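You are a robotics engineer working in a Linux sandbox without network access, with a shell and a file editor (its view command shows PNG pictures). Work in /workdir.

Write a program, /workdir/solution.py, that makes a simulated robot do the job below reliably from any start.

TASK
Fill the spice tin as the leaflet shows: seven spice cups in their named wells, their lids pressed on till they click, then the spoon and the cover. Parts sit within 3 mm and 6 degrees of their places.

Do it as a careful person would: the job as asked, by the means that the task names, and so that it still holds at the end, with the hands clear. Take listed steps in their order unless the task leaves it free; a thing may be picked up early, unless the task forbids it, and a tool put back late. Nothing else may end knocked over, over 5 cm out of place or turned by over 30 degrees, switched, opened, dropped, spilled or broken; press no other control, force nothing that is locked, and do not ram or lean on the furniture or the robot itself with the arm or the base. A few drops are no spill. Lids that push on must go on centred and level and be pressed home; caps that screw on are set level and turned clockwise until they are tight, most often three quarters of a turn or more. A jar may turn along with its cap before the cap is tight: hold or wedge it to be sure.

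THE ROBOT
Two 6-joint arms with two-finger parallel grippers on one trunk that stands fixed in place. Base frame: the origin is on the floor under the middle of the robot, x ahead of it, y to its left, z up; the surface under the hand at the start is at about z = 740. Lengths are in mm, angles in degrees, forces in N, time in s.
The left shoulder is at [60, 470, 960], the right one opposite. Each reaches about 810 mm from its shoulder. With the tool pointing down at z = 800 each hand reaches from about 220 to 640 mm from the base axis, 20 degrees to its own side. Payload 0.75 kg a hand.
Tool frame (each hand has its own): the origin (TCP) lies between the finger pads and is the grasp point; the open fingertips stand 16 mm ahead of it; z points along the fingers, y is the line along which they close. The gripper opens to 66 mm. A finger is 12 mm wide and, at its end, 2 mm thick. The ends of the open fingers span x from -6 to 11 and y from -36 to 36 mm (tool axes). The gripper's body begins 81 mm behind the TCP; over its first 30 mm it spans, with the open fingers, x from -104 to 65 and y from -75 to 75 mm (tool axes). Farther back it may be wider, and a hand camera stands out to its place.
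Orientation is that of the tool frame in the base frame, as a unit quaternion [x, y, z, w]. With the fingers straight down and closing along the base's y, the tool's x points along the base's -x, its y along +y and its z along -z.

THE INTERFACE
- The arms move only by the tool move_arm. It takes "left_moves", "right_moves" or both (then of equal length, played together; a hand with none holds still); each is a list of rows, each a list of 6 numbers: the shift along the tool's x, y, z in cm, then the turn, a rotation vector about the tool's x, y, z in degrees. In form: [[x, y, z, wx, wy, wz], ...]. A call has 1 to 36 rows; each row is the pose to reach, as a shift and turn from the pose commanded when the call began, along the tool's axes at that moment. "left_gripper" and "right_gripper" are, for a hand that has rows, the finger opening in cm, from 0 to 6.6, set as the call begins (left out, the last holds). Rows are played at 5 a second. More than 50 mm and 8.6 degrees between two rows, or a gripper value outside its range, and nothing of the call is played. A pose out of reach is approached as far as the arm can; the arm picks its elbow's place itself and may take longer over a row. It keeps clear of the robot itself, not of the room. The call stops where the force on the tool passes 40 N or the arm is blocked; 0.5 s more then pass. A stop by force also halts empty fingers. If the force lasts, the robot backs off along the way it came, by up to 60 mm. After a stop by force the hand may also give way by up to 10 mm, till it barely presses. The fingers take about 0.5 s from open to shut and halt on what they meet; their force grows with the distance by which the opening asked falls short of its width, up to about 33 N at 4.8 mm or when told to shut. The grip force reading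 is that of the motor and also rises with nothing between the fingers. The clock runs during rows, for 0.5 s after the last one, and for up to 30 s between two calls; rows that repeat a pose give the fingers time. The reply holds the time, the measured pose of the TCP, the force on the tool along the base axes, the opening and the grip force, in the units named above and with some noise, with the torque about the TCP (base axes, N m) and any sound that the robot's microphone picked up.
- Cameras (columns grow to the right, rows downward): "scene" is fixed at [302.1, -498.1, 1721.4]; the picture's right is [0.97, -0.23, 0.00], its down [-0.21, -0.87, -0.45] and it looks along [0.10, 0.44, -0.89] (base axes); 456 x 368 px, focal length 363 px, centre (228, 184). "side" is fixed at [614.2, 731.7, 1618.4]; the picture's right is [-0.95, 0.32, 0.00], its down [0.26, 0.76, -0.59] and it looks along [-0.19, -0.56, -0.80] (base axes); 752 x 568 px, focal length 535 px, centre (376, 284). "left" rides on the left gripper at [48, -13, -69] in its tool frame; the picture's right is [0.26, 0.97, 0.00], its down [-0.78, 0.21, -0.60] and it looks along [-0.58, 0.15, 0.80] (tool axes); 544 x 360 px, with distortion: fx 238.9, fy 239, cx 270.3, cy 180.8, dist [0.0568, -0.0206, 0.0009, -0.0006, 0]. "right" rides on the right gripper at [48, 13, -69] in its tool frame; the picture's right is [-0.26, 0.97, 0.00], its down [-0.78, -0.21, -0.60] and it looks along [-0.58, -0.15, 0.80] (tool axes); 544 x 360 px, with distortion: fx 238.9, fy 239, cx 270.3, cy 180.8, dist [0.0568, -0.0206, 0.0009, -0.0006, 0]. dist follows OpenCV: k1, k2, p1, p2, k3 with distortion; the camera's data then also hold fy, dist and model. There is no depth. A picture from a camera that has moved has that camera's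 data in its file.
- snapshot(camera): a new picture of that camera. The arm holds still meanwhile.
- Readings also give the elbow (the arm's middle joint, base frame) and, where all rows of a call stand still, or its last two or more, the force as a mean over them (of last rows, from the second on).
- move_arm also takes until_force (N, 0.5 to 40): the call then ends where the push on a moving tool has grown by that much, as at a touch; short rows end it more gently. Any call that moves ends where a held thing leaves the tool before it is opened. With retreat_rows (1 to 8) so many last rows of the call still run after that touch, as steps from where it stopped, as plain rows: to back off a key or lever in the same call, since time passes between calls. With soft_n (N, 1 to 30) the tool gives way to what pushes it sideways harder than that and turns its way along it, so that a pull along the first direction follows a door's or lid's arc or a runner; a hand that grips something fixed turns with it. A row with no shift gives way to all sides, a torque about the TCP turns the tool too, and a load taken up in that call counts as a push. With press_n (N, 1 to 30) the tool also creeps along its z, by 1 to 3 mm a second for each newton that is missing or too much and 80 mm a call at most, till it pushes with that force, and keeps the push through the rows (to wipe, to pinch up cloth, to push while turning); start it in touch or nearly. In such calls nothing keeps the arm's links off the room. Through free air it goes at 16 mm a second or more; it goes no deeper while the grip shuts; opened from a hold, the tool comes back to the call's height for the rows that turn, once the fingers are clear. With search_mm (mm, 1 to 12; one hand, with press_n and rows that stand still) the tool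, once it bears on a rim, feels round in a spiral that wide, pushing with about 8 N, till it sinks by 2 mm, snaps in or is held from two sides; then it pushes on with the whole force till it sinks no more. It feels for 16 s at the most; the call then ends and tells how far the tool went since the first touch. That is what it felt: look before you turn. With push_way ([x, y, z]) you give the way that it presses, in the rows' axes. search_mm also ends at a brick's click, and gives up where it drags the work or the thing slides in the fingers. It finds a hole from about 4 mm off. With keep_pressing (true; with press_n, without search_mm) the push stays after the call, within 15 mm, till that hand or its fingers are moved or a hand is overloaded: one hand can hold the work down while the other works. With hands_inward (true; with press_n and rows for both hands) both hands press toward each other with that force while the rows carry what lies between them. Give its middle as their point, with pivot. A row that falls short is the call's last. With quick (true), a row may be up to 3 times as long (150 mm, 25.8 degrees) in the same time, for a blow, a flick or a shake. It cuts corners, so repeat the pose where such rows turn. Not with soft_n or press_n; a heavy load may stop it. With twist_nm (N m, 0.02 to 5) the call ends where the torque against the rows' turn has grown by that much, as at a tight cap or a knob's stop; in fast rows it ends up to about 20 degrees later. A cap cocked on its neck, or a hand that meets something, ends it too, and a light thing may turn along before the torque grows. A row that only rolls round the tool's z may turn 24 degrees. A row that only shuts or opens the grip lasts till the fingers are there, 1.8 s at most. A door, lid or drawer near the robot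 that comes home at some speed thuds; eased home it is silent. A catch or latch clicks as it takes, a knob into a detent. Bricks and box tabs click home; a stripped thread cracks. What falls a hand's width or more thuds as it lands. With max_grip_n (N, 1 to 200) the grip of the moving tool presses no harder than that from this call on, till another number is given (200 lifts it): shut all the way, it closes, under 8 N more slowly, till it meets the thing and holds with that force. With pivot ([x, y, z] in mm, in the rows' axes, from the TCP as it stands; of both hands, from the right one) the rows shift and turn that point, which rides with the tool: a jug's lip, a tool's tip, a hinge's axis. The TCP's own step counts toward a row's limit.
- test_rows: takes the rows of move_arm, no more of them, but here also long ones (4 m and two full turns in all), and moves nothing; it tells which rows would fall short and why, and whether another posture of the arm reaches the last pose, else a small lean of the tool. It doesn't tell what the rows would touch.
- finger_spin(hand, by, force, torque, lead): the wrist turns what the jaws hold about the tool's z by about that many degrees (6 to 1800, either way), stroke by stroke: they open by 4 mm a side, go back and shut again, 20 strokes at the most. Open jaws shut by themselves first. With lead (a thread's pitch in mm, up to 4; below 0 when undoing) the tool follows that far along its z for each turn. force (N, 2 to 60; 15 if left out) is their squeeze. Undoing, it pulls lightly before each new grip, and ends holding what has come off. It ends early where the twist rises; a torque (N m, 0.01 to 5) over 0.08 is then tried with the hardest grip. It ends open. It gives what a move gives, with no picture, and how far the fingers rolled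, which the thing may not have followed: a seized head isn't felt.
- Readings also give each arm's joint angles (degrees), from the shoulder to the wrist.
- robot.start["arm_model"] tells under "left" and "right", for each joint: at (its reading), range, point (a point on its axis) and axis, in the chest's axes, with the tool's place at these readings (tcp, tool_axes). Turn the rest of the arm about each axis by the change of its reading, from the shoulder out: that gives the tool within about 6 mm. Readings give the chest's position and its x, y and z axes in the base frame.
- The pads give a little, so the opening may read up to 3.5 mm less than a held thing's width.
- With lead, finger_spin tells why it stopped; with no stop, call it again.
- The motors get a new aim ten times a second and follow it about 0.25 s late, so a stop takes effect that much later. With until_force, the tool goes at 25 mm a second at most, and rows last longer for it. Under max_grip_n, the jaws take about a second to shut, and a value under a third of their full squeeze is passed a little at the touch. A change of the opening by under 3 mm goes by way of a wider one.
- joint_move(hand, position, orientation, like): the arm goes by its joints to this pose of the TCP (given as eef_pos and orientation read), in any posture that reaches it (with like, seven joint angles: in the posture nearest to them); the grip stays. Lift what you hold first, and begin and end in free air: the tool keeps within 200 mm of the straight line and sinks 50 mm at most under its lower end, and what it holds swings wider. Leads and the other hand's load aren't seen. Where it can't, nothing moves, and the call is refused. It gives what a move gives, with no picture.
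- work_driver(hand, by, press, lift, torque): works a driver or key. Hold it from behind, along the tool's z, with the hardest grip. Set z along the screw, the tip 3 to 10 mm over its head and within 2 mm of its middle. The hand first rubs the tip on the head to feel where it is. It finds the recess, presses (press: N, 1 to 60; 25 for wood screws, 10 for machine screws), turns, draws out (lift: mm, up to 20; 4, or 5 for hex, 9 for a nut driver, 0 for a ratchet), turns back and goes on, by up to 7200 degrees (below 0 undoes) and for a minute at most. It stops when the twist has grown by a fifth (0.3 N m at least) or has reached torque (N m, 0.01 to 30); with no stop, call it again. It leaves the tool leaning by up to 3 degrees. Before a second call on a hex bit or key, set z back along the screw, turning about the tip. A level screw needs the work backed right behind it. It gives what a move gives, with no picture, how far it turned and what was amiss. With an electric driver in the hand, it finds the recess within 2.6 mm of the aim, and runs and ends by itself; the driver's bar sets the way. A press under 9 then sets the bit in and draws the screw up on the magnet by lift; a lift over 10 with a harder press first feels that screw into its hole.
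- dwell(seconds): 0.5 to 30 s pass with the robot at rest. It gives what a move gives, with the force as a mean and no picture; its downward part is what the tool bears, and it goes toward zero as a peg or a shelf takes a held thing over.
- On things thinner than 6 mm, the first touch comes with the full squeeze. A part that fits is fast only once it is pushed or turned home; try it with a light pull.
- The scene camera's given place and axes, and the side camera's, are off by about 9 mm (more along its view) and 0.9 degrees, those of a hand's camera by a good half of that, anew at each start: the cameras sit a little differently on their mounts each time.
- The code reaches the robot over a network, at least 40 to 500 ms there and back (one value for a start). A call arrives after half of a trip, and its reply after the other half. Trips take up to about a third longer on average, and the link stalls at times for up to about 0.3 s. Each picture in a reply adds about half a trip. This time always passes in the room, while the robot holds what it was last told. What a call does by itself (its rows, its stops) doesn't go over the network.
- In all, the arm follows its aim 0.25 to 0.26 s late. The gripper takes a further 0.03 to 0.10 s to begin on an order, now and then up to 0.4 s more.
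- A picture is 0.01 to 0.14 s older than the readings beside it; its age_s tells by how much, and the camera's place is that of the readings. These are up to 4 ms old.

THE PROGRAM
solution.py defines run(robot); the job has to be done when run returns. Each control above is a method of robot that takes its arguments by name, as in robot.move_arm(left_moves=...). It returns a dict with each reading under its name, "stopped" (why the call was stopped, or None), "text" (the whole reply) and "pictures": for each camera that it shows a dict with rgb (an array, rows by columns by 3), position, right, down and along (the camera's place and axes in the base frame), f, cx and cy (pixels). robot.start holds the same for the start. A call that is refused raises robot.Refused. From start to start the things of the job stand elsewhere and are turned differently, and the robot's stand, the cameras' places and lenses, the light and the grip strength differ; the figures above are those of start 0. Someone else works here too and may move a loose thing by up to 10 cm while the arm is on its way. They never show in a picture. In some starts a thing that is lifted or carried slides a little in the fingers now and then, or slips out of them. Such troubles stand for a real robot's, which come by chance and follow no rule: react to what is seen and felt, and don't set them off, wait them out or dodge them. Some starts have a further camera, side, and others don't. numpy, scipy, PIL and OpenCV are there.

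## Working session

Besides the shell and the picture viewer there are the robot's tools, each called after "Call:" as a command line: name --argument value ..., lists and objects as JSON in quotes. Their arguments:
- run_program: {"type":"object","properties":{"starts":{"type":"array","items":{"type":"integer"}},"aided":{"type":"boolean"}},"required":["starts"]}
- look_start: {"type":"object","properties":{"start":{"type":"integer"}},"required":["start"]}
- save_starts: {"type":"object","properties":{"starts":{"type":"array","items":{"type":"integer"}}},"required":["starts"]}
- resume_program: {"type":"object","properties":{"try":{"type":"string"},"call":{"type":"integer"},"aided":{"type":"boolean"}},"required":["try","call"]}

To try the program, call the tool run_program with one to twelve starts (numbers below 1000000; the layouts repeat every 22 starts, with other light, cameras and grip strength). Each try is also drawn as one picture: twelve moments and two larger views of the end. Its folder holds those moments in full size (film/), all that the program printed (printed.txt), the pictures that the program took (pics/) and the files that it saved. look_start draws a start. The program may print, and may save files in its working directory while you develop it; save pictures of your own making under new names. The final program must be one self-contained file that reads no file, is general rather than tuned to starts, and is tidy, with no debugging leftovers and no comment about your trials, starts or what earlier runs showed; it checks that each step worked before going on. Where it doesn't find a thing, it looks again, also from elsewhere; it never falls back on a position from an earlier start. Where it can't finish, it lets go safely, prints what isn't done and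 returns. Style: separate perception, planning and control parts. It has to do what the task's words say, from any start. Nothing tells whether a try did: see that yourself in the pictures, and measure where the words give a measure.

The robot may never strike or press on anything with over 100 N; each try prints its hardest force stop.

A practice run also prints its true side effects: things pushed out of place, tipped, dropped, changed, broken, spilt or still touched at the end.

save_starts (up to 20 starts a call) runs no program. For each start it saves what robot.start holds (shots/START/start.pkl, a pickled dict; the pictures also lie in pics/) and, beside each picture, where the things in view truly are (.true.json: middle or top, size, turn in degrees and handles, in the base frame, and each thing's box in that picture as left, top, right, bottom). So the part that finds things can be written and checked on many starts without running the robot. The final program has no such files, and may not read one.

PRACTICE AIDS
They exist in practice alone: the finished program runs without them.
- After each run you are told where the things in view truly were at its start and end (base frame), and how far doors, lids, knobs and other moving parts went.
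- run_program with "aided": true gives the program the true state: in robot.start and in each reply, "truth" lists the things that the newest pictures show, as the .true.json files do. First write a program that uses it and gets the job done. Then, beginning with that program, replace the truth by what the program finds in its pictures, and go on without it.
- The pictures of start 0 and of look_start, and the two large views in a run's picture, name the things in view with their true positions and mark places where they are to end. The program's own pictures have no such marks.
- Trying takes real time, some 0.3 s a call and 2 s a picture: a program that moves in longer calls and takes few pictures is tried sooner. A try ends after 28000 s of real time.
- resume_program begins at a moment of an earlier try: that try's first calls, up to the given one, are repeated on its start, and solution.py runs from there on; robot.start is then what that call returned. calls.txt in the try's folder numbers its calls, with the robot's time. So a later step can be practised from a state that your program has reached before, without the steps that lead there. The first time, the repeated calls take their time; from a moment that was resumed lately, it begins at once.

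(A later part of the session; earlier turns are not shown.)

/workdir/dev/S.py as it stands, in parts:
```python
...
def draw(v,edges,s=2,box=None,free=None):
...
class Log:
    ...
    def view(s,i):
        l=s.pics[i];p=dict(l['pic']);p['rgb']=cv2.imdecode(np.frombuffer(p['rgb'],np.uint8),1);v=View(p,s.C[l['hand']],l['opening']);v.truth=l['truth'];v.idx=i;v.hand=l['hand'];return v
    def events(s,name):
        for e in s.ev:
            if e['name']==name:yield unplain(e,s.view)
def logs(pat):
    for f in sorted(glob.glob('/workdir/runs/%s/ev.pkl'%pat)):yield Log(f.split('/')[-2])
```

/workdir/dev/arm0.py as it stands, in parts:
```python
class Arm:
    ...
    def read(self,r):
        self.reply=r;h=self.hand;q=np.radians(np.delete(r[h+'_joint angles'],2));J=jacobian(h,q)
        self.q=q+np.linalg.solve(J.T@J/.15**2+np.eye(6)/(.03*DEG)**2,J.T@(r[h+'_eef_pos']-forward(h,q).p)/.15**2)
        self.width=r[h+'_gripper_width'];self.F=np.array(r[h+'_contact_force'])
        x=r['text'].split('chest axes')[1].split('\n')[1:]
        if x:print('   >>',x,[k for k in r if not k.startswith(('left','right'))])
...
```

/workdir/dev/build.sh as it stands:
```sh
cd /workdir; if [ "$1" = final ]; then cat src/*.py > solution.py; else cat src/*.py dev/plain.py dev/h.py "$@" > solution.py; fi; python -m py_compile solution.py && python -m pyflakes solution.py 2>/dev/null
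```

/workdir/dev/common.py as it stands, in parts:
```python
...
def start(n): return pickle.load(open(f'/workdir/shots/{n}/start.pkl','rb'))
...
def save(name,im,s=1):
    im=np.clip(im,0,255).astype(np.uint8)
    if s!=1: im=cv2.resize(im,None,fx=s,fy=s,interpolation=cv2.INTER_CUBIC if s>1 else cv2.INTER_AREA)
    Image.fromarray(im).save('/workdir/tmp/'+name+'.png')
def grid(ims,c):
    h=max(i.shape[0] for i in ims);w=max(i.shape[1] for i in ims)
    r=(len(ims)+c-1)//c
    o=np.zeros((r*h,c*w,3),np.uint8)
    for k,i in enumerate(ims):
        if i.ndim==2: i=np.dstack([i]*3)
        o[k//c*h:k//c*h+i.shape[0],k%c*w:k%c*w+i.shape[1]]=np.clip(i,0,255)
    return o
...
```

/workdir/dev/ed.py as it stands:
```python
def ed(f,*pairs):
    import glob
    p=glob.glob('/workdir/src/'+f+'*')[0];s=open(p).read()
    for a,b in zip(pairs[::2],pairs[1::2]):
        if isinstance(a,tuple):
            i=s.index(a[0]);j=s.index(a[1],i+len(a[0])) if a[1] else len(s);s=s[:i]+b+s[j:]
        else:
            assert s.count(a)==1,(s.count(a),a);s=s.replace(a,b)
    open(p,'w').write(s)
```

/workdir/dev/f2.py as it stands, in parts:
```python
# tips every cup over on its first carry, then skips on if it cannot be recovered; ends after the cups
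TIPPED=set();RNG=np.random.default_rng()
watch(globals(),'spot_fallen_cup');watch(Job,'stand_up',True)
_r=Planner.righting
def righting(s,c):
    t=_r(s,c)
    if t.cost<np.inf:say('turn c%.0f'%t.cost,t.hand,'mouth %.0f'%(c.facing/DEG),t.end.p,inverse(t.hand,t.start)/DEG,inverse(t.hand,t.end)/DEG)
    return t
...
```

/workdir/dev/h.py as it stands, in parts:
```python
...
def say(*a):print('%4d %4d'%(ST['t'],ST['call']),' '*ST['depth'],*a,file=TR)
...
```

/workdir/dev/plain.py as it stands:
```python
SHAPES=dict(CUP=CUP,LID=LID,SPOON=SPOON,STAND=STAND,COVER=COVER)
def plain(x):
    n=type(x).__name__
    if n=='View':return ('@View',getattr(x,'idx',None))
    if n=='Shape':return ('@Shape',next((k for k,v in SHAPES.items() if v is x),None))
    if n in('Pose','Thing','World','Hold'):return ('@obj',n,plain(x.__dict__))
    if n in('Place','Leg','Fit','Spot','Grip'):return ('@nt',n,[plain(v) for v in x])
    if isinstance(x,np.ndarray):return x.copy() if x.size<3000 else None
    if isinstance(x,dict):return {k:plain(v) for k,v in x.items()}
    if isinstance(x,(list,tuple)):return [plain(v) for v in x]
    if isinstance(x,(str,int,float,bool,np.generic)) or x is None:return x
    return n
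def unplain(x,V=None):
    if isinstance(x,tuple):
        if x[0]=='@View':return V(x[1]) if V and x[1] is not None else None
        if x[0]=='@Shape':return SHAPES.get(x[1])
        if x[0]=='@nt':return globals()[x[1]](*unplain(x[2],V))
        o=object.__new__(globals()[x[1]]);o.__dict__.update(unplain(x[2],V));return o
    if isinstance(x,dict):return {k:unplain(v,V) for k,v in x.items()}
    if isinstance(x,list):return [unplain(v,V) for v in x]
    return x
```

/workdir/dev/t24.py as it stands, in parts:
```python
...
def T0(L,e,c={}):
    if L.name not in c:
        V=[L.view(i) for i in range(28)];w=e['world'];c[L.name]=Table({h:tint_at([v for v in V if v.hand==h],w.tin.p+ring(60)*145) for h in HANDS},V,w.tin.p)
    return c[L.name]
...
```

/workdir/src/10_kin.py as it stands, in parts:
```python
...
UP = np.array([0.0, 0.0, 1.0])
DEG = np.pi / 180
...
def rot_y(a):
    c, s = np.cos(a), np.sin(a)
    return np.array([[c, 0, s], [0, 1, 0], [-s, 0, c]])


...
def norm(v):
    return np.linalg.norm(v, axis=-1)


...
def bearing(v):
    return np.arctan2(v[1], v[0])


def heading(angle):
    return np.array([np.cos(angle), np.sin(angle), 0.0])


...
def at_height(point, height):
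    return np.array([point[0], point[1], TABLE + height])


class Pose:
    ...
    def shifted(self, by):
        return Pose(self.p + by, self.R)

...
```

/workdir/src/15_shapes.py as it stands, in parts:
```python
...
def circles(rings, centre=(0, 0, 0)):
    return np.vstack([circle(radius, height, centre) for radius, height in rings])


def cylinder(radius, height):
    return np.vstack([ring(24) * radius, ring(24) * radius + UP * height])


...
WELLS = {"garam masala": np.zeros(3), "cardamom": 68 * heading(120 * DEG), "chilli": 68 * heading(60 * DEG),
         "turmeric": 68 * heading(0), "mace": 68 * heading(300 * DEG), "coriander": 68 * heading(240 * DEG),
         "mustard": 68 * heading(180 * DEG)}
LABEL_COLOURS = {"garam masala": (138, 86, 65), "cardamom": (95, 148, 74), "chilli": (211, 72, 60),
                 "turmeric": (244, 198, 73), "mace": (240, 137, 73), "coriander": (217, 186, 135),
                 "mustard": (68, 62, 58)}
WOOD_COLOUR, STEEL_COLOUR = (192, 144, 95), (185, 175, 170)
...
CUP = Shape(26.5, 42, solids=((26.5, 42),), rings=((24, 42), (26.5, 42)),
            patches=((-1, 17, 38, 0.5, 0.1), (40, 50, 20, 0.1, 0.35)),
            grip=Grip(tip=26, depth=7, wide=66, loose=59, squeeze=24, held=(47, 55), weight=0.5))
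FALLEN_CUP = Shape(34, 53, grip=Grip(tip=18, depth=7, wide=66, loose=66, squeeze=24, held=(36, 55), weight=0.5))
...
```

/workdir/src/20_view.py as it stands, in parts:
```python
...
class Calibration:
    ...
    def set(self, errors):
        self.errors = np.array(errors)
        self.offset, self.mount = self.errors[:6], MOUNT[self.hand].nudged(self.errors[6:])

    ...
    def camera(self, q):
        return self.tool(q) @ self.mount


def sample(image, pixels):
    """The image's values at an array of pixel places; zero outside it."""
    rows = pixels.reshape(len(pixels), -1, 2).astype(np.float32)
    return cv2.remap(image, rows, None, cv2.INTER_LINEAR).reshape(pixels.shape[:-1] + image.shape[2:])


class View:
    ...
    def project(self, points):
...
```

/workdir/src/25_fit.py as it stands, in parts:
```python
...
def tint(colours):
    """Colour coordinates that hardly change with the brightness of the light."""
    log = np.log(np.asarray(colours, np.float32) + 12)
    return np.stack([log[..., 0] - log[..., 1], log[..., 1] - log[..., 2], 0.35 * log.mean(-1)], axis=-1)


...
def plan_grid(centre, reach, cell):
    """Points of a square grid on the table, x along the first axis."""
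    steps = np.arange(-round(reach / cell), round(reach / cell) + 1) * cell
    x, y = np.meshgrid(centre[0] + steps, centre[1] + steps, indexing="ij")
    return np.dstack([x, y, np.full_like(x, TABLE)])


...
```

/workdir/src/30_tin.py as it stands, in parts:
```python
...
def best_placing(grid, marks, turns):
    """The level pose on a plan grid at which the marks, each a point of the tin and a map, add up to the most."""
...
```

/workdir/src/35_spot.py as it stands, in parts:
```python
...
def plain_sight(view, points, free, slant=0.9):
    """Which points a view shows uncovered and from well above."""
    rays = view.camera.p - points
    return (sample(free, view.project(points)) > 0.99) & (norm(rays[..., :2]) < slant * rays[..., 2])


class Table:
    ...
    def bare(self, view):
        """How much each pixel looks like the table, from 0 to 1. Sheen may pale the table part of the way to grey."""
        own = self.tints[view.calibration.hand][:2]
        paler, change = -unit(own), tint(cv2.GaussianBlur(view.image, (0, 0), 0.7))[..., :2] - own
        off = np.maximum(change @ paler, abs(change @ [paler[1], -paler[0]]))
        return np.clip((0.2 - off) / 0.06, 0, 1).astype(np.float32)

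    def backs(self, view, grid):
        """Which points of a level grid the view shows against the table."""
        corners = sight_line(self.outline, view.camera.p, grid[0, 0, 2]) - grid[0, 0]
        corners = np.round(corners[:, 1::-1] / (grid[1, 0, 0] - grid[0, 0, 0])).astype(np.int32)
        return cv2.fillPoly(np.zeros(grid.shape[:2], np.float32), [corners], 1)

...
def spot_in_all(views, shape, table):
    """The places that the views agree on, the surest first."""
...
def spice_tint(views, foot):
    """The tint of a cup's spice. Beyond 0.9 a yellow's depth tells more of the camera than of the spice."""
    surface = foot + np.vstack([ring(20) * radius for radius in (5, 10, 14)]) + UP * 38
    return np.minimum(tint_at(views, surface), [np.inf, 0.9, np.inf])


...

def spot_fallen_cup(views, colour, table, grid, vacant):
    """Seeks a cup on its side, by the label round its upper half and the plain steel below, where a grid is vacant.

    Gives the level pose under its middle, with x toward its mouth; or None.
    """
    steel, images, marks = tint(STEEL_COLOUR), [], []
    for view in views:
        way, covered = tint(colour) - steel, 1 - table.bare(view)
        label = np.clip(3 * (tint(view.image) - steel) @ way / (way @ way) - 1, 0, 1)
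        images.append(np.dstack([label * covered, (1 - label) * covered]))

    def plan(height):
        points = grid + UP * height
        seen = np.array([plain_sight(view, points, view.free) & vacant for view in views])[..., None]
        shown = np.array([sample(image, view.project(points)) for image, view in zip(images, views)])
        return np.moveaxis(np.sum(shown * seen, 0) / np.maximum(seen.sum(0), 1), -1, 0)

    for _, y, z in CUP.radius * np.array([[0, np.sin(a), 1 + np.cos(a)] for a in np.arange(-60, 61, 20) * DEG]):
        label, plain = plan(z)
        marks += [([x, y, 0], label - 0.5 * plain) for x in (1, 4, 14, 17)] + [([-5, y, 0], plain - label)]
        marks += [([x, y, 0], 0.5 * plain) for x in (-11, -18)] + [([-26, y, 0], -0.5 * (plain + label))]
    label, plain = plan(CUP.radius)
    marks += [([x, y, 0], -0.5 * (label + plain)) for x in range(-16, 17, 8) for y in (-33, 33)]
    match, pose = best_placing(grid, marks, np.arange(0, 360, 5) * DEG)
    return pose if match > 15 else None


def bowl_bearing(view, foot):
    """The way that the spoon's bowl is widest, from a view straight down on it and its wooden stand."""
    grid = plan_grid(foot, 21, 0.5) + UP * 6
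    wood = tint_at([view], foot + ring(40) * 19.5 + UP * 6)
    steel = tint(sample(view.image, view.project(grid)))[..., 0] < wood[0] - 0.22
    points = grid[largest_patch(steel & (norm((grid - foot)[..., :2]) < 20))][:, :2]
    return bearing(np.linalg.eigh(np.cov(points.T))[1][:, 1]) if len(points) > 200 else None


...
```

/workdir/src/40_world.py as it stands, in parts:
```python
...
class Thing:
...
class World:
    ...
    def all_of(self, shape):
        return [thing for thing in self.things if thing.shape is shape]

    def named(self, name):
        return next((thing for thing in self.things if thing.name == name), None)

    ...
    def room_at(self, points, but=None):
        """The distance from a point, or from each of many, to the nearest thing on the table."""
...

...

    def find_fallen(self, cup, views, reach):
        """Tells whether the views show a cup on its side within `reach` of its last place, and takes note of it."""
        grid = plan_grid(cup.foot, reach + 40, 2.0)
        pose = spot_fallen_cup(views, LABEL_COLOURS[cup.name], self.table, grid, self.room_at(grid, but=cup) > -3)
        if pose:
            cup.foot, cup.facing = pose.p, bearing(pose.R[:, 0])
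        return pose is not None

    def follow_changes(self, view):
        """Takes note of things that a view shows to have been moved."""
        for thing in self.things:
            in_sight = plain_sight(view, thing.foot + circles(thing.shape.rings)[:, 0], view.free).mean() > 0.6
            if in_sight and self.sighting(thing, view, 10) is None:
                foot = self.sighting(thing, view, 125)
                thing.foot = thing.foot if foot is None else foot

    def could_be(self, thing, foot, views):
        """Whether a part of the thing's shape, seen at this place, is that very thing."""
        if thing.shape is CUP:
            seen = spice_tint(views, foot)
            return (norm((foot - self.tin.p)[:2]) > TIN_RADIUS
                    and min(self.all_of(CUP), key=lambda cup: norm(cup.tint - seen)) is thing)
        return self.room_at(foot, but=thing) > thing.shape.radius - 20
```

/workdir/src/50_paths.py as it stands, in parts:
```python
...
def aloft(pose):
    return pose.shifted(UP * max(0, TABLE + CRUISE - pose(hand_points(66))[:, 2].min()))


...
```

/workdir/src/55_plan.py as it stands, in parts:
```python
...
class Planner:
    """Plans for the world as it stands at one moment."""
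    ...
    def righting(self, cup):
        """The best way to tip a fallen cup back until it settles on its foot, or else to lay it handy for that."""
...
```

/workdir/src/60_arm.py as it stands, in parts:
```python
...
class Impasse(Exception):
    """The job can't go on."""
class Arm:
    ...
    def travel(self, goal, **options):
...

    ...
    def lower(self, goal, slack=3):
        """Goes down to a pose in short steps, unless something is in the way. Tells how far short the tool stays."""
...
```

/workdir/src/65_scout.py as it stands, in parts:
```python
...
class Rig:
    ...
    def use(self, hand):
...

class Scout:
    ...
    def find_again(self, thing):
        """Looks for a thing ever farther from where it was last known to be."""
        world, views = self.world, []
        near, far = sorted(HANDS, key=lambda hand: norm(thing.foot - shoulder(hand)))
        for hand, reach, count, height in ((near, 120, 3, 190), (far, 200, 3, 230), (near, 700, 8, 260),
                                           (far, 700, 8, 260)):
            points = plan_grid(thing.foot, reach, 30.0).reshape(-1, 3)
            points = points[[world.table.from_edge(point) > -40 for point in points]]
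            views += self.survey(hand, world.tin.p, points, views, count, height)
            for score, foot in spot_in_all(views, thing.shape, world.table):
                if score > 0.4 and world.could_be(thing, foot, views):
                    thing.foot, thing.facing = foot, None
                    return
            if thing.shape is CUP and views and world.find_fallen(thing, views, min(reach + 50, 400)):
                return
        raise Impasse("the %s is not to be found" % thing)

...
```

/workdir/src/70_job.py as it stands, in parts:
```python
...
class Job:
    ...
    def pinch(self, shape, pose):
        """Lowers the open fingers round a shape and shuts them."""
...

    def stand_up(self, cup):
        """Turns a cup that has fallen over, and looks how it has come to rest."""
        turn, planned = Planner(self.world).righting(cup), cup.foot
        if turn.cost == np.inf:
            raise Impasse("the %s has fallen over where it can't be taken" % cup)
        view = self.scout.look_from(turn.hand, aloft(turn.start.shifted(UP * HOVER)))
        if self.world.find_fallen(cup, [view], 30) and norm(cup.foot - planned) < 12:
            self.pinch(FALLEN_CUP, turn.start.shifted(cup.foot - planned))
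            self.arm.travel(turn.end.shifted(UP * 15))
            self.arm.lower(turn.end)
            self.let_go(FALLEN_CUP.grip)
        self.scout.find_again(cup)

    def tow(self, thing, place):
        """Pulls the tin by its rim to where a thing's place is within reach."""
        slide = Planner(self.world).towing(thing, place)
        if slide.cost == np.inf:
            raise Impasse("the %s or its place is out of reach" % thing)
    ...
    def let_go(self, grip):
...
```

Call:
run_program --starts '[1,9,13,16,19]' --aided true

```text
start 1: the program ran to its end; ended at 1217 s after 545 calls; force stops 0; side effects: none; picture: runs/022_start1/film.png
truly, at the start (base frame, mm): spice tin middle [557.0, 55.0, 760.0], turned -97.0 degrees; garam masala cup middle [373.0, 478.0, 761.0], turned -61.0 degrees; turmeric cup middle [670.0, 425.0, 761.0], turned -24.0 degrees; chilli cup middle [365.0, 173.0, 761.0], turned -69.0 degrees; cardamom cup middle [525.0, 531.0, 761.0], turned -149.0 degrees; mustard cup middle [464.0, 345.0, 761.0], turned 127.0 degrees; coriander cup middle [417.0, 259.0, 761.0], turned 108.0 degrees; mace cup middle [464.0, 441.0, 761.0], turned -119.0 degrees; spice spoon middle [437.0, -117.0, 774.0], turned -95.0 degrees; tin cover middle [603.0, -228.0, 787.0], turned -90.0 degrees; cup lid middle [336.0, 346.0, 751.0], turned -112.0 degrees; cup lid middle [360.0, 44.0, 751.0], turned -13.0 degrees; cup lid middle [353.0, -57.0, 751.0], turned -41.0 degrees; cup lid middle [438.0, -231.0, 751.0], turned -169.0 degrees; cup lid middle [481.0, -411.0, 751.0], turned 117.0 degrees; cup lid middle [358.0, -290.0, 751.0], turned 2.0 degrees
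truly, at the end (base frame, mm): spice tin middle [558.0, 54.0, 760.0], turned -97.0 degrees; garam masala cup middle [567.0, 121.0, 765.0], turned -89.0 degrees; turmeric cup middle [550.0, -14.0, 765.0], turned -53.0 degrees; chilli cup middle [558.0, 52.0, 765.0], turned -17.0 degrees; cardamom cup middle [621.0, 79.0, 765.0], turned -176.0 degrees; mustard cup middle [480.0, 377.0, 767.0], turned 30.0 degrees; coriander cup middle [504.0, 94.0, 765.0], turned -70.0 degrees; mace cup middle [496.0, 27.0, 765.0], turned -122.0 degrees; spice spoon middle [437.0, -117.0, 774.0], turned -95.0 degrees; tin cover middle [603.0, -228.0, 787.0], turned -90.0 degrees; cup lid middle [336.0, 346.0, 751.0], turned -112.0 degrees; cup lid middle [360.0, 44.0, 751.0], turned -13.0 degrees; cup lid middle [353.0, -57.0, 751.0], turned -41.0 degrees; cup lid middle [438.0, -231.0, 751.0], turned -169.0 degrees; cup lid middle [481.0, -411.0, 751.0], turned 117.0 degrees; cup lid middle [358.0, -290.0, 751.0], turned 2.0 degrees
Setback: tipped.
Setback: tipped.
the chilli cup is not to be found
Setback: tipped.
Setback: tipped.
Setback: tipped.
Setback: tipped.
Giving up: test over.
The tin is filled and covered.

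start 9: the program ran to its end; ended at 1092 s after 548 calls; force stops 0; side effects: none; picture: runs/022_start9/film.png
truly, at the start (base frame, mm): spice tin middle [608.0, 149.0, 760.0], turned -87.0 degrees; garam masala cup middle [408.0, 272.0, 761.0], turned -105.0 degrees; turmeric cup middle [515.0, 648.0, 761.0], turned -120.0 degrees; chilli cup middle [442.0, 352.0, 761.0], turned -106.0 degrees; cardamom cup middle [750.0, 434.0, 761.0], turned -8.0 degrees; mustard cup middle [398.0, 549.0, 761.0], turned -123.0 degrees; coriander cup middle [677.0, 347.0, 761.0], turned 107.0 degrees; mace cup middle [487.0, 514.0, 761.0], turned 165.0 degrees; spice spoon middle [488.0, -20.0, 774.0], turned -90.0 degrees; tin cover middle [623.0, -181.0, 787.0], turned -83.0 degrees; cup lid middle [660.0, 513.0, 751.0], turned 152.0 degrees; cup lid middle [408.0, 134.0, 751.0], turned 161.0 degrees; cup lid middle [409.0, 35.0, 751.0], turned -101.0 degrees; cup lid middle [414.0, -45.0, 751.0], turned -85.0 degrees; cup lid middle [415.0, -147.0, 751.0], turned -108.0 degrees; cup lid middle [411.0, -241.0, 751.0], turned -126.0 degrees
truly, at the end (base frame, mm): spice tin middle [609.0, 148.0, 760.0], turned -88.0 degrees; garam masala cup middle [609.0, 147.0, 765.0], turned 76.0 degrees; turmeric cup middle [613.0, 80.0, 765.0], turned -168.0 degrees; chilli cup middle [669.0, 116.0, 765.0], turned 38.0 degrees; cardamom cup middle [667.0, 185.0, 765.0], turned -57.0 degrees; mustard cup middle [607.0, 216.0, 765.0], turned 50.0 degrees; coriander cup middle [549.0, 179.0, 765.0], turned 23.0 degrees; mace cup middle [552.0, 113.0, 765.0], turned -36.0 degrees; spice spoon middle [488.0, -20.0, 774.0], turned -90.0 degrees; tin cover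 middle [623.0, -181.0, 787.0], turned -83.0 degrees; cup lid middle [660.0, 513.0, 751.0], turned 152.0 degrees; cup lid middle [408.0, 134.0, 751.0], turned 161.0 degrees; cup lid middle [409.0, 35.0, 751.0], turned -101.0 degrees; cup lid middle [414.0, -45.0, 751.0], turned -85.0 degrees; cup lid middle [415.0, -147.0, 751.0], turned -108.0 degrees; cup lid middle [411.0, -241.0, 751.0], turned -126.0 degrees
Setback: tipped.
Setback: tipped.
Setback: tipped.
Setback: the move stopped: stopped in row 19 (left hand): the held thing left the tool; the commanded pose is now the measured one.
Setback: tipped.
Setback: tipped.
Setback: tipped.
Giving up: test over.
The tin is filled and covered.

start 13: the program ran to its end; ended at 2376 s after 981 calls; force stops 0; side effects: none; picture: runs/022_start13/film.png
truly, at the start (base frame, mm): spice tin middle [468.0, 90.0, 760.0], turned -88.0 degrees; garam masala cup middle [514.0, 273.0, 761.0], turned -44.0 degrees; turmeric cup middle [380.0, 600.0, 761.0], turned -73.0 degrees; chilli cup middle [289.0, 246.0, 761.0], turned 131.0 degrees; cardamom cup middle [523.0, 477.0, 761.0], turned 119.0 degrees; mustard cup middle [263.0, 490.0, 761.0], turned 57.0 degrees; coriander cup middle [388.0, 472.0, 761.0], turned -138.0 degrees; mace cup middle [330.0, 357.0, 761.0], turned 52.0 degrees; spice spoon middle [353.0, -72.0, 774.0], turned -92.0 degrees; tin cover middle [472.0, -241.0, 787.0], turned -83.0 degrees; cup lid middle [239.0, 352.0, 751.0], turned -133.0 degrees; cup lid middle [252.0, -249.0, 751.0], turned 51.0 degrees; cup lid middle [265.0, -4.0, 751.0], turned -63.0 degrees; cup lid middle [291.0, 143.0, 751.0], turned 147.0 degrees; cup lid middle [307.0, -433.0, 751.0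], turned 175.0 degrees; cup lid middle [269.0, -120.0, 751.0], turned -65.0 degrees
truly, at the end (base frame, mm): spice tin middle [471.0, 85.0, 760.0], turned -88.0 degrees; garam masala cup middle [550.0, 307.0, 767.0], turned -29.0 degrees; turmeric cup middle [473.0, 18.0, 765.0], turned -37.0 degrees; chilli cup middle [273.0, 229.0, 767.0], turned -30.0 degrees; cardamom cup middle [543.0, 451.0, 767.0], turned -130.0 degrees; mustard cup middle [468.0, 153.0, 765.0], turned 54.0 degrees; coriander cup middle [411.0, 116.0, 765.0], turned -135.0 degrees; mace cup middle [414.0, 48.0, 765.0], turned 79.0 degrees; spice spoon middle [353.0, -72.0, 774.0], turned -92.0 degrees; tin cover middle [472.0, -241.0, 787.0], turned -83.0 degrees; cup lid middle [239.0, 352.0, 751.0], turned -133.0 degrees; cup lid middle [252.0, -249.0, 751.0], turned 51.0 degrees; cup lid middle [265.0, -4.0, 751.0], turned -63.0 degrees; cup lid middle [291.0, 143.0, 751.0], turned 147.0 degrees; cup lid middle [307.0, -433.0, 751.0], turned 175.0 degrees; cup lid middle [269.0, -120.0, 751.0], turned -65.0 degrees
Setback: tipped.
the garam masala cup won't go to its place
Setback: tipped.
the cardamom cup won't go to its place
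Setback: tipped.
the chilli cup won't go to its place
Setback: tipped.
Setback: tipped.
Setback: tipped.
Setback: tipped.
Giving up: test over.
The tin is filled and covered.

start 16: the program ran to its end; ended at 1642 s after 722 calls; force stops 0; side effects: none; picture: runs/022_start16/film.png
truly, at the start (base frame, mm): spice tin middle [504.0, 7.0, 760.0], turned -87.0 degrees; garam masala cup middle [381.0, 485.0, 761.0], turned 153.0 degrees; turmeric cup middle [576.0, 192.0, 761.0], turned 165.0 degrees; chilli cup middle [348.0, 403.0, 761.0], turned -8.0 degrees; cardamom cup middle [682.0, 356.0, 761.0], turned 168.0 degrees; mustard cup middle [508.0, 376.0, 761.0], turned -179.0 degrees; coriander cup middle [587.0, 436.0, 761.0], turned 5.0 degrees; mace cup middle [342.0, 261.0, 761.0], turned -5.0 degrees; spice spoon middle [432.0, -155.0, 774.0], turned -80.0 degrees; tin cover middle [500.0, -310.0, 787.0], turned -90.0 degrees; cup lid middle [326.0, 107.0, 751.0], turned -97.0 degrees; cup lid middle [294.0, 24.0, 751.0], turned 179.0 degrees; cup lid middle [299.0, -102.0, 751.0], turned 75.0 degrees; cup lid middle [292.0, -182.0, 751.0], turned -86.0 degrees; cup lid middle [296.0, -281.0, 751.0], turned 122.0 degrees; cup lid middle [298.0, -397.0, 751.0], turned -125.0 degrees
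truly, at the end (base frame, mm): spice tin middle [504.0, 8.0, 760.0], turned -87.0 degrees; garam masala cup middle [409.0, 489.0, 767.0], turned -10.0 degrees; turmeric cup middle [508.0, -61.0, 765.0], turned 131.0 degrees; chilli cup middle [564.0, -23.0, 765.0], turned -147.0 degrees; cardamom cup middle [560.0, 45.0, 765.0], turned 135.0 degrees; mustard cup middle [501.0, 76.0, 765.0], turned -18.0 degrees; coriander cup middle [444.0, 38.0, 765.0], turned -25.0 degrees; mace cup middle [447.0, -29.0, 765.0], turned 37.0 degrees; spice spoon middle [432.0, -155.0, 774.0], turned -80.0 degrees; tin cover middle [500.0, -310.0, 787.0], turned -90.0 degrees; cup lid middle [326.0, 107.0, 751.0], turned -97.0 degrees; cup lid middle [294.0, 24.0, 751.0], turned 179.0 degrees; cup lid middle [299.0, -102.0, 751.0], turned 75.0 degrees; cup lid middle [292.0, -182.0, 751.0], turned -86.0 degrees; cup lid middle [296.0, -281.0, 751.0], turned 122.0 degrees; cup lid middle [298.0, -397.0, 751.0], turned -125.0 degrees
Setback: tipped.
the garam masala cup won't go to its place
Setback: tipped.
Setback: tipped.
Setback: tipped.
Setback: tipped.
Setback: tipped.
Setback: tipped.
Giving up: test over.
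The tin is filled and covered.

start 19: the program ran to its end; ended at 1731 s after 773 calls; force stops 0; side effects: none; picture: runs/022_start19/film.png
truly, at the start (base frame, mm): spice tin middle [470.0, -9.0, 760.0], turned -87.0 degrees; garam masala cup middle [595.0, 171.0, 761.0], turned 17.0 degrees; turmeric cup middle [516.0, 415.0, 761.0], turned 31.0 degrees; chilli cup middle [291.0, 300.0, 761.0], turned -68.0 degrees; cardamom cup middle [417.0, 340.0, 761.0], turned 169.0 degrees; mustard cup middle [321.0, 462.0, 761.0], turned -9.0 degrees; coriander cup middle [645.0, 297.0, 761.0], turned 134.0 degrees; mace cup middle [504.0, 182.0, 761.0], turned -28.0 degrees; spice spoon middle [338.0, -170.0, 774.0], turned -90.0 degrees; tin cover middle [480.0, -322.0, 787.0], turned -95.0 degrees; cup lid middle [325.0, 168.0, 751.0], turned -87.0 degrees; cup lid middle [255.0, -195.0, 751.0], turned -53.0 degrees; cup lid middle [262.0, -70.0, 751.0], turned 3.0 degrees; cup lid middle [235.0, -284.0, 751.0], turned 143.0 degrees; cup lid middle [248.0, -459.0, 751.0], turned -173.0 degrees; cup lid middle [266.0, -374.0, 751.0], turned -88.0 degrees
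truly, at the end (base frame, mm): spice tin middle [473.0, -10.0, 760.0], turned -87.0 degrees; garam masala cup middle [473.0, -10.0, 765.0], turned -83.0 degrees; turmeric cup middle [514.0, 415.0, 767.0], turned -131.0 degrees; chilli cup middle [533.0, -43.0, 765.0], turned -16.0 degrees; cardamom cup middle [530.0, 26.0, 765.0], turned -13.0 degrees; mustard cup middle [469.0, 57.0, 765.0], turned -78.0 degrees; coriander cup middle [413.0, 20.0, 765.0], turned 164.0 degrees; mace cup middle [414.0, -47.0, 765.0], turned -61.0 degrees; spice spoon middle [338.0, -170.0, 774.0], turned -90.0 degrees; tin cover middle [480.0, -322.0, 787.0], turned -95.0 degrees; cup lid middle [325.0, 168.0, 751.0], turned -87.0 degrees; cup lid middle [255.0, -195.0, 751.0], turned -53.0 degrees; cup lid middle [262.0, -70.0, 751.0], turned 3.0 degrees; cup lid middle [235.0, -284.0, 751.0], turned 143.0 degrees; cup lid middle [248.0, -459.0, 751.0], turned -173.0 degrees; cup lid middle [266.0, -374.0, 751.0], turned -88.0 degrees
Setback: tipped.
Setback: tipped.
Setback: tipped.
Setback: the turmeric cup is not where it was.
Setback: tipped.
the turmeric cup won't go to its place
Setback: tipped.
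Setback: tipped.
Setback: tipped.
Giving up: test over.
The tin is filled and covered.
```

```bash
cd /workdir; grep -E "BRING|TIP|FIND_AGAIN|spot_fallen|STAND_UP|turn c|CLOSE_IN|MOVED|!!" runs/022_start1/trace.txt | cut -c1-130 | awk '/BRING garam/,/BRING cardamom/; /BRING mustard/,/zzz/'; echo; grep -A32 "## TIP" runs/022_start13/trace.txt | head -44 | cut -c1-170
```

```text
 122   60  BRING garam masala[369.9 475.6 740. ]
 122   60   CLOSE_IN garam masala[369.9 475.6 740. ] leg(left c3 l28 h-83>-64 tin)
 168   69   ## TIP [372.2 492.  740. ] mouth 80.0
 195   82    FIND_AGAIN garam masala[377.2 499.1 740. ]
 212   89   CLOSE_IN garam masala[360.1 173.8 740. ] leg(left c3 l28 h-117>-64 tin)
 250  109  BRING cardamom[520.7 530.1 740. ]
1111  495  BRING mustard[461.1 344.3 740. ]
1111  495   CLOSE_IN mustard[461.1 344.3 740. ] leg(left c5 l28 h-89>-95 tin)
1126  504   ## TIP [471.9 372.1 740. ] mouth 119.99999999999999
1153  517    FIND_AGAIN mustard[474.5 376.8 740. ]
1172  523   CLOSE_IN mustard[374.  530.1 740. ] leg(left c5 l28 h-73>-95 tin)

 150   69   ## TIP [544.5 310.3 740. ] mouth 239.99999999999997
 158   72   lower [542.  306.  783.2] -> 0.72 [543.6 305.7 783.9] F [-2.   0.8  2. ] w 52.2
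 160   74   set_fingers 66 -> None [543.8 305.2 783.7] F [-3.4  2.5 -0.5] w 65.9
 163   76   set_fingers 66 -> None [544.5 304.6 870.7] F [ 0.4  1.  -4.6] w 65.9
 166   77   set_fingers 0 20 -> None [544.3 304.5 871.7] F [ 0.6  0.5 -3.4] w 0.0
 166   77   RECOVER 
 169   79    set_fingers 10.00 -> None [544.8 304.  871.7] F [ 0.   0.4 -1.6] w 10.1
 170   81    FIND_AGAIN garam masala[544.3 304.5 740. ]
 174   83     look v30 left [483.8 254.5 930.4] w 65.5 garam masala cup [550.0, 307.0, 767.0] tilt 90
 177   85     look v31 left [484.7 255.1 929.7] w 65.5 garam masala cup [550.0, 307.0, 767.0] tilt 90
 182   87     look v32 left [485.1 405.8 930.5] w 65.5 cardamom cup [523.0, 477.0, 761.0] tilt 0
 182   87     spot_fallen_cup  -> [546.3 306.5 740. ]
 182   87   STAND_UP garam masala[546.3 306.5 740. ]
 182   87    turn c5 left mouth -120 [581.7 257.1 773.2] [ 32.8  48.5  78.6 -43.5  63.2 116.7] [13.4 46.  81.5 41.6 40.4 96.2]
 190   89    look v33 left [544.3 303.4 870.5] w 65.5 garam masala cup [550.0, 307.0, 767.0] tilt 90
 190   89    spot_fallen_cup  -> None
 190   89    FIND_AGAIN garam masala[546.3 306.5 740. ]
 193   91     look v34 left [484.2 254.9 930.4] w 65.5 garam masala cup [550.0, 307.0, 767.0] tilt 90
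 196   93     look v35 left [484.2 254.8 929.9] w 65.5 garam masala cup [550.0, 307.0, 767.0] tilt 90
 201   95     look v36 left [484.2 405.3 929.5] w 65.5 cardamom cup [523.0, 477.0, 761.0] tilt 0
 201   95     spot_fallen_cup  -> [546.3 306.5 740. ]
 201   95   STAND_UP garam masala[546.3 306.5 740. ]
 201   95    turn c5 left mouth -120 [581.7 257.1 773.2] [ 32.8  48.5  78.6 -43.5  63.2 116.7] [13.4 46.  81.5 41.6 40.4 96.2]
 209   97    look v37 left [544.6 303.3 870.8] w 65.5 garam masala cup [550.0, 307.0, 767.0] tilt 90
 209   97    spot_fallen_cup  -> None
 209   97    FIND_AGAIN garam masala[546.3 306.5 740. ]
 213   99     look v38 left [483.1 255.3 929.8] w 65.5 garam masala cup [550.0, 307.0, 767.0] tilt 90
 215  101     look v39 left [483.7 254.9 930.3] w 65.5 garam masala cup [550.0, 307.0, 767.0] tilt 90
 221  103     look v40 left [484.2 405.7 929.6] w 65.5 cardamom cup [523.0, 477.0, 761.0] tilt 0
 221  103     spot_fallen_cup  -> [546.3 306.5 740. ]
 221  103   STAND_UP garam masala[546.3 306.5 740. ]
 221  103    turn c5 left mouth -120 [581.7 257.1 773.2] [ 32.8  48.5  78.6 -43.5  63.2 116.7] [13.4 46.  81.5 41.6 40.4 96.2]
 228  105    look v41 left [544.6 303.  870. ] w 65.5 garam masala cup [550.0, 307.0, 767.0] tilt 90
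--
 615  272   ## TIP [544.5 450.3 740. ] mouth 140.0
 628  276   lower [540.7 453.5 783.2] -> 0.71 [542.7 454.3 783.9] F [-6.2 -0.3  3.3] w 52.2
 631  278   set_fingers 66 -> None [543.1 454.4 784.3] F [-0.7 -0.1  0.7] w 65.9
 634  280   set_fingers 66 -> None [544.7 456.1 870.5] F [-0.5  0.2 -4.5] w 65.9
 637  281   set_fingers 0 20 -> None [545.8 454.9 872.5] F [ 1.7  0.4 -2.4] w 0.0
 637  281   RECOVER 
 639  283    set_fingers 10.00 -> None [545.5 455.2 872. ] F [-1.8 -0.4 -2.6] w 10.1
 641  285    FIND_AGAIN cardamom[545.8 454.9 740. ]
 648  287     look v123 left [484.5 480.1 930.2] w 65.9 cardamom cup [543.0, 451.0, 767.0] tilt 90
 650  289     look v124 left [485.2 556.  930. ] w 65.9 cardamom cup [543.0, 451.0, 767.0] tilt 90
```

```bash
cd /workdir; grep -A14 "## TIP" runs/022_start1/trace.txt | grep look | head -3 | cut -c1-140; cd dev; cat > t25.py <<'E'
from t24 import *
import S
SC=[];_bp=S.best_placing
def bp(*a):r=_bp(*a);SC.append(r);return r
S.best_placing=bp
ims=[]
for L in logs(sys.argv[1]):
    seen=set();out=[]
    for e in L.events('find_again'):
        n=e['args'][1].name
        if n in seen:continue
        seen.add(n);w=e['world'];w.table=T0(L,e);c=w.named(n);V=[L.view(e['pic']+k) for k in (1,2,3)]
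        T=[t for v in V for t in v.truth if t['name']==n+' cup']
        if not T:continue
        w.find_fallen(c,V,170);m,p=SC[-1];err=norm((p.p-T[0]['centre'])[:2])
        v=max(V,key=lambda v:plain_sight(v,p(cylinder(30,50)),v.free).mean()-norm((v.camera.p-p.p)[:2])/1000)
        E=circles(((26.5,-21),(26.5,-1.5),(26.5,18.5)))[:,0]@rot_y(np.pi/2).T+UP*26.5
        ims.append(draw(v,p(E[E[:,2]>24]),s=2,box=(p(UP*30),50)))
        w.things.append(Thing('x',CUP,np.array(T[0]['centre'])));w.find_fallen(c,V,400)
        out.append('%s t%d %.0f/%.0f e%.0f'%(n[:3],T[0]['tilt'],m,SC[-1][0],err))
    print(L.name,' | '.join(out))
save('a',grid(ims,7))
E
python t25.py '022*'
```

```text
 206   85     look v30 left [372.2 442.5 930.3] w 65.9 garam masala cup [377.0, 498.0, 767.0] tilt 90
 208   87     look v31 left [421.3 517.8 930.2] w 65.9 garam masala cup [377.0, 498.0, 767.0] tilt 90
 212   89     look v32 left [322.2 591.8 929.7] w 65.9 garam masala cup [377.0, 498.0, 767.0] tilt 90
022_start1 gar t90 36/11 e4 | car t90 37/15 e4 | chi t0 9/10 e114 | tur t90 35/16 e5 | mac t90 34/34 e82 | cor t90 32/10 e4 | mus t90 32/29 e4
022_start13 gar t90 36/19 e4 | car t90 37/11 e2 | chi t90 35/10 e4 | tur t90 31/11 e3 | mac t90 27/11 e3 | cor t90 25/15 e2 | mus t90 30/26 e1
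022_start16 gar t90 38/18 e2 | car t90 37/10 e4 | chi t90 34/10 e3 | tur t90 37/13 e4 | mac t90 35/11 e2 | cor t90 37/13 e1 | mus t90 32/27 e4
022_start19 gar t90 36/22 e2 | car t90 38/10 e1 | chi t90 35/15 e1 | tur t90 33/11 e1 | mac t90 33/13 e2 | cor t90 36/13 e1 | mus t90 32/25 e1
022_start9 gar t90 36/13 e7 | car t90 37/10 e8 | chi t90 26/11 e5 | tur t0 29/16 e12 | mac t90 29/10 e7 | cor t90 32/9 e6 | mus t90 31/25 e7
```

View /workdir/tmp/a.png

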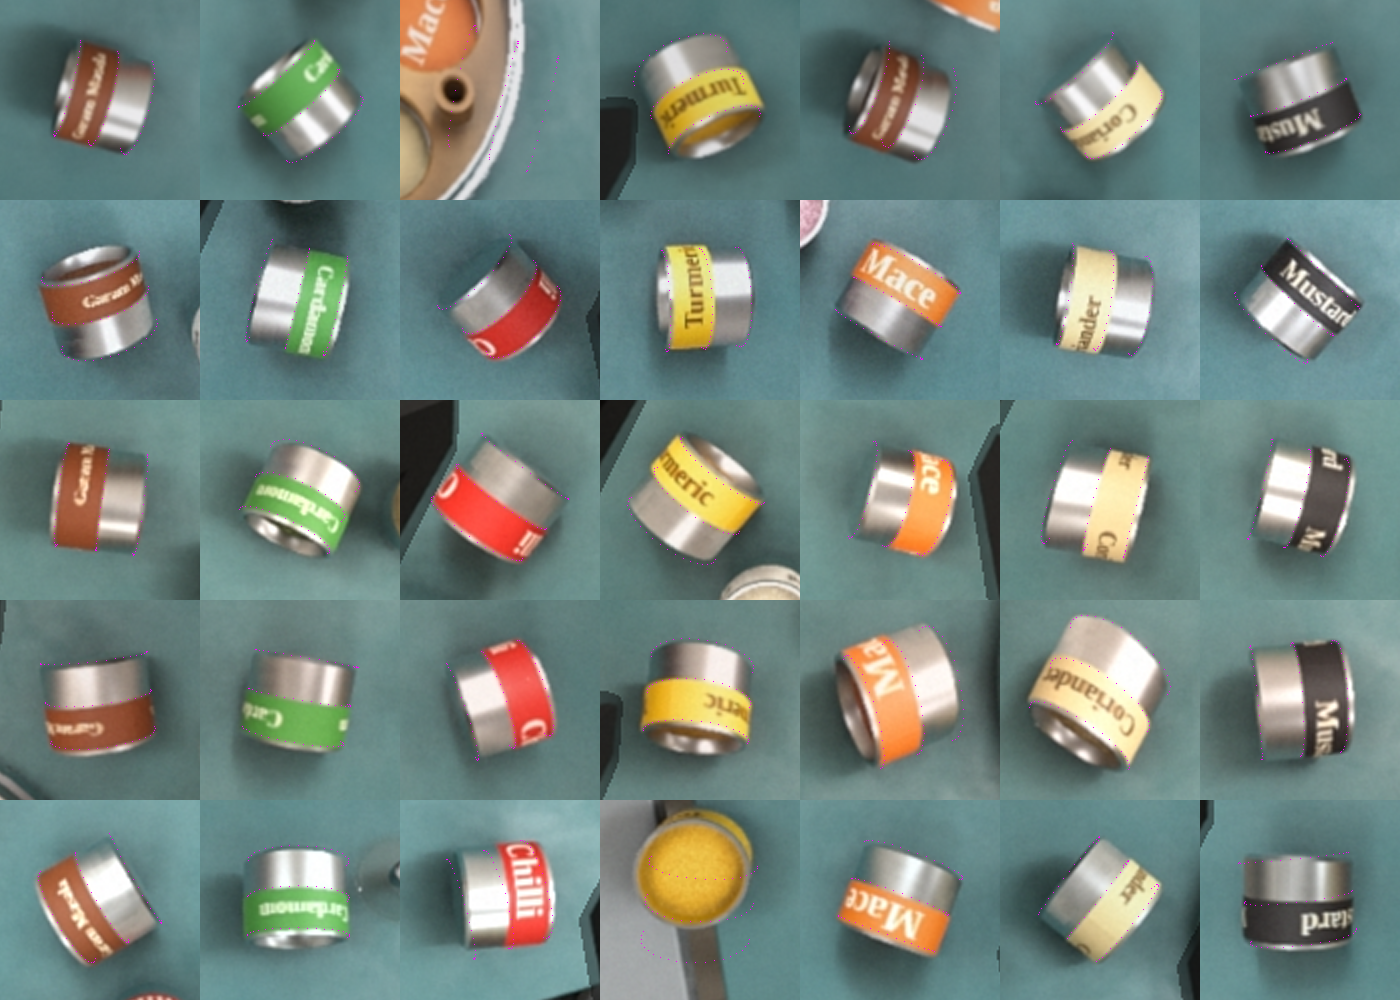

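```bash
cd /workdir/dev; python - <<'E'
from ed import ed
ed('35',('def spot_fallen_cup','def bowl_bearing'),'''def spot_fallen_cup(views, colour, table, grid, vacant):
    """Seeks a cup on its side where a plan grid is vacant, by the label round its upper half and the steel below.

    Gives the level pose under its middle, with x toward its mouth; or None.
    """
    way, images, marks = tint(colour) - tint(STEEL_COLOUR), [], []
    for view in views:
        label = np.clip(3 * (tint(view.image) - tint(STEEL_COLOUR)) @ way / (way @ way) - 1, 0, 1)
        images.append(np.dstack([label, 1 - label]) * (1 - table.bare(view))[..., None])

    def label_and_steel(height):
        points = grid + UP * height
        seen = np.array([plain_sight(view, points, view.free) * table.backs(view, points) for view in views])[..., None]
        shown = np.array([sample(image, view.project(points)) for image, view in zip(images, views)])
        return np.moveaxis(np.sum(shown * seen, 0) / np.maximum(seen.sum(0), 1), -1, 0) * vacant

    for around in np.arange(-60, 61, 20) * DEG:
        label, steel = label_and_steel(CUP.radius * (1 + np.cos(around)))
        strips = (((1, 4, 14, 17), label - steel / 2), ((-5,), steel - label), ((-11, -18), steel / 2),
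                  ((-26,), -(label + steel) / 2))
        marks += [([x, CUP.radius * np.sin(around), 0], scores) for along, scores in strips for x in along]
    beside = -sum(label_and_steel(CUP.radius)) / 2
    marks += [([x, y, 0], beside) for x in range(-16, 17, 8) for y in (-33, 33)]
    match, pose = best_placing(grid, marks, np.arange(0, 360, 5) * DEG)
    return pose if match > 21 else None


''')
ed('40',('    def find_fallen','    def follow_changes'),'''    def locate(self, thing, views):
        """Tells whether the views show a thing anywhere, and takes note of where. A cup may have fallen over."""
        for score, foot in spot_in_all(views, thing.shape, self.table):
            if score > 0.4 and self.could_be(thing, foot, views):
                thing.foot, thing.facing = foot, None
                return True
        if thing.shape is CUP and views:
            grid = plan_grid(thing.foot, 360, 2.0)
            pose = spot_fallen_cup(views, LABEL_COLOURS[thing.name], self.table, grid, self.room_at(grid, thing) > -3)
            if pose:
                thing.foot, thing.facing = pose.p, bearing(pose.R[:, 0])
                return True
        return False

''',('''        if thing.shape is CUP:
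            seen = spice''',None),'''        if self.room_at(foot, but=thing) < thing.shape.radius - 20:
            return False
        seen = spice_tint(views, foot)
        return thing.shape is not CUP or min(self.all_of(CUP), key=lambda cup: norm(cup.tint - seen)) is thing
''')
ed('65',('            for score, foot in spot_in_all','        raise Impasse("the %s is not to be found"'),'''            if world.locate(thing, views):
                return
''')
ed('70',('    def stand_up','    def tow'),'''    def stand_up(self, cup):
        """Looks how a fallen cup has come to rest, and turns it unless it stands by now."""
        self.scout.find_again(cup)
        if cup.facing is None:
            return
        turn = Planner(self.world).righting(cup)
        if turn.cost == np.inf:
            raise Impasse("the %s has fallen over where it can't be taken" % cup)
        arm = self.rig.use(turn.hand)
        arm.travel(aloft(turn.start), opening=66)
        self.pinch(FALLEN_CUP, turn.start)
        arm.travel(turn.end.shifted(UP * 15))
        arm.lower(turn.end)
        cup.foot = at_height(turn.end.p, 0)
        self.let_go(FALLEN_CUP.grip)

''')
s=open('t25.py').read().replace('w.find_fallen(c,V,170)','F(w,c,V)').replace('w.find_fallen(c,V,400)','F(w,c,V)').replace('ims=[]','''ims=[]
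def F(w,c,V):
    g=plan_grid(c.foot,360,2.);spot_fallen_cup(V,LABEL_COLOURS[c.name],w.table,g,w.room_at(g,c)>-3)''').replace("F(w,c,V);m,p","up=max([s for s,f in spot_in_all(V,CUP,w.table) if w.could_be(c,f,V)],default=0);F(w,c,V);m,p").replace("e%.0f'%(","e%.0f u%.1f'%(").replace("err))","err,up))")
open('t25.py','w').write(s)
E
python t25.py '022*'; cd ..; for s in 1 9 13 16 19; do grep -E "TIP|turn c|!!" runs/022_start$s/trace.txt | awk '{ if ($3=="##") printf "\n"; else if ($3=="turn") printf "%s ",$4; else printf "[%s %s %s %s] ",$4,$6,$7,$8 }' | cut -c1-100 | tr '\n' '|'; echo; done
```

```text
022_start1 gar t90 36/11 e4 u0.0 | car t90 37/15 e4 u0.3 | chi t0 9/9 e114 u0.0 | tur t90 35/16 e5 u0.3 | mac t90 34/34 e82 u0.0 | cor t90 32/10 e4 u0.0 | mus t90 32/29 e4 u1.0
022_start13 gar t90 36/19 e4 u0.3 | car t90 37/11 e2 u0.0 | chi t90 35/10 e4 u0.4 | tur t90 31/11 e3 u0.0 | mac t90 27/11 e3 u0.0 | cor t90 25/15 e2 u0.0 | mus t90 30/11 e1 u0.0
022_start16 gar t90 38/18 e2 u0.0 | car t90 37/10 e4 u0.0 | chi t90 34/10 e3 u0.0 | tur t90 37/13 e4 u0.0 | mac t90 35/11 e2 u0.0 | cor t90 37/11 e1 u0.0 | mus t90 32/10 e4 u0.3
022_start19 gar t90 36/19 e2 u0.3 | car t90 38/10 e1 u0.3 | chi t90 35/15 e1 u0.0 | tur t90 33/11 e1 u0.0 | mac t90 33/13 e2 u0.0 | cor t90 36/13 e1 u0.0 | mus t90 32/10 e1 u0.1
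022_start9 gar t90 36/13 e7 u0.0 | car t90 37/9 e8 u0.3 | chi t90 26/11 e5 u0.0 | tur t0 15/13 e25 u0.3 | mac t90 29/9 e7 u0.0 | cor t90 32/9 e6 u0.3 | mus t90 31/9 e7 u0.0
||c4 [find_again chilli cup is] [close_in chilli cup is] [bring chilli cup is] |c3 |c3 c7 |c4 c4 c4 c4 |
|c5 |c6 |c2 |c4 |c4 |c8 |c4 |
|c5 c5 c5 c5 c5 c5 c5 c5 c5 c5 c5 c5 c5 c5 c5 c5 c5 c5 c5 c5 c5 c5 [bring garam masala cup] |c4 c4 c4 c4 c4 c4 c4 c4 c4 c4 c4 c4 c4 c5 c4 c5 c4 c4 c4 c5 c4 c4 [bring cardamom cup won't] |c4 c4 c4 c4 c4 c4 c4 c4 c4 c4 c4 c4 c4 c4 c4 c4 c4 c4 c4 c4 c4 c4 [bring chilli cup won't] |c3 |c5 |c4 |c4 |
|c4 c4 c4 c4 c4 c4 c4 c4 c4 c4 c4 c4 c4 c4 c4 c4 c4 c4 c4 c4 c4 c4 [bring garam masala cup] |c5 |c4 |c6 |c4 |c3 |c5 |
|c4 |c4 c4 c4 c4 c4 c4 c4 |c6 [grasp turmeric cup is] |c3 c4 c3 c4 c4 c3 c4 c4 c3 c4 c3 c4 c4 c3 c4 c3 c4 c4 c4 c3 [bring turmeric cup won't] |c4 |c5 |c4 |
```

```bash
cd /workdir/dev; python - <<'E'
from ed import ed
ed('40',('    def locate','    def follow_changes'),'''    def locate(self, thing, views):
        """Tells whether the views show a thing anywhere, and takes note of where. A cup may have fallen over."""
        spots = spot_in_all(views, thing.shape, self.table)
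        score, foot = next((s for s in spots if self.could_be(thing, s.point, views)), (0, None))
        if thing.shape is CUP and score < 0.55 and views:
            grid = plan_grid(thing.foot, 360, 2.0)
            pose = spot_fallen_cup(views, LABEL_COLOURS[thing.name], self.table, grid, self.room_at(grid, thing) > -3)
            if pose:
                thing.foot, thing.facing = pose.p, bearing(pose.R[:, 0])
                return True
        if score > 0.4:
            thing.foot, thing.facing = foot, None
        return score > 0.4

''')
s=open('f2.py').read().replace('''    t=_r(s,c)
''','''    global cheapest
    old=cheapest;k=list(WELLS).index(c.name)%3
    if c.name not in FORCED and k:
        FORCED.add(c.name);cheapest=lambda T:old([t for t in T if t.cost>50 and (abs(t.start.R[:,1]@heading(c.facing))>.5)==(k==1)]);say('forced','axial' if k==1 else 'reloc')
    t=_r(s,c);cheapest=old
    if t.cost==np.inf:t=_r(s,c)
''').replace('TIPPED=set();','TIPPED=set();FORCED=set();')
open('f2.py','w').write(s)
E
cd ..; sh dev/build.sh final; python dev/lint.py; sh dev/build.sh dev/f2.py
```

```text
unused []
undefined ['setback', 'trouble']
1868 lines
```

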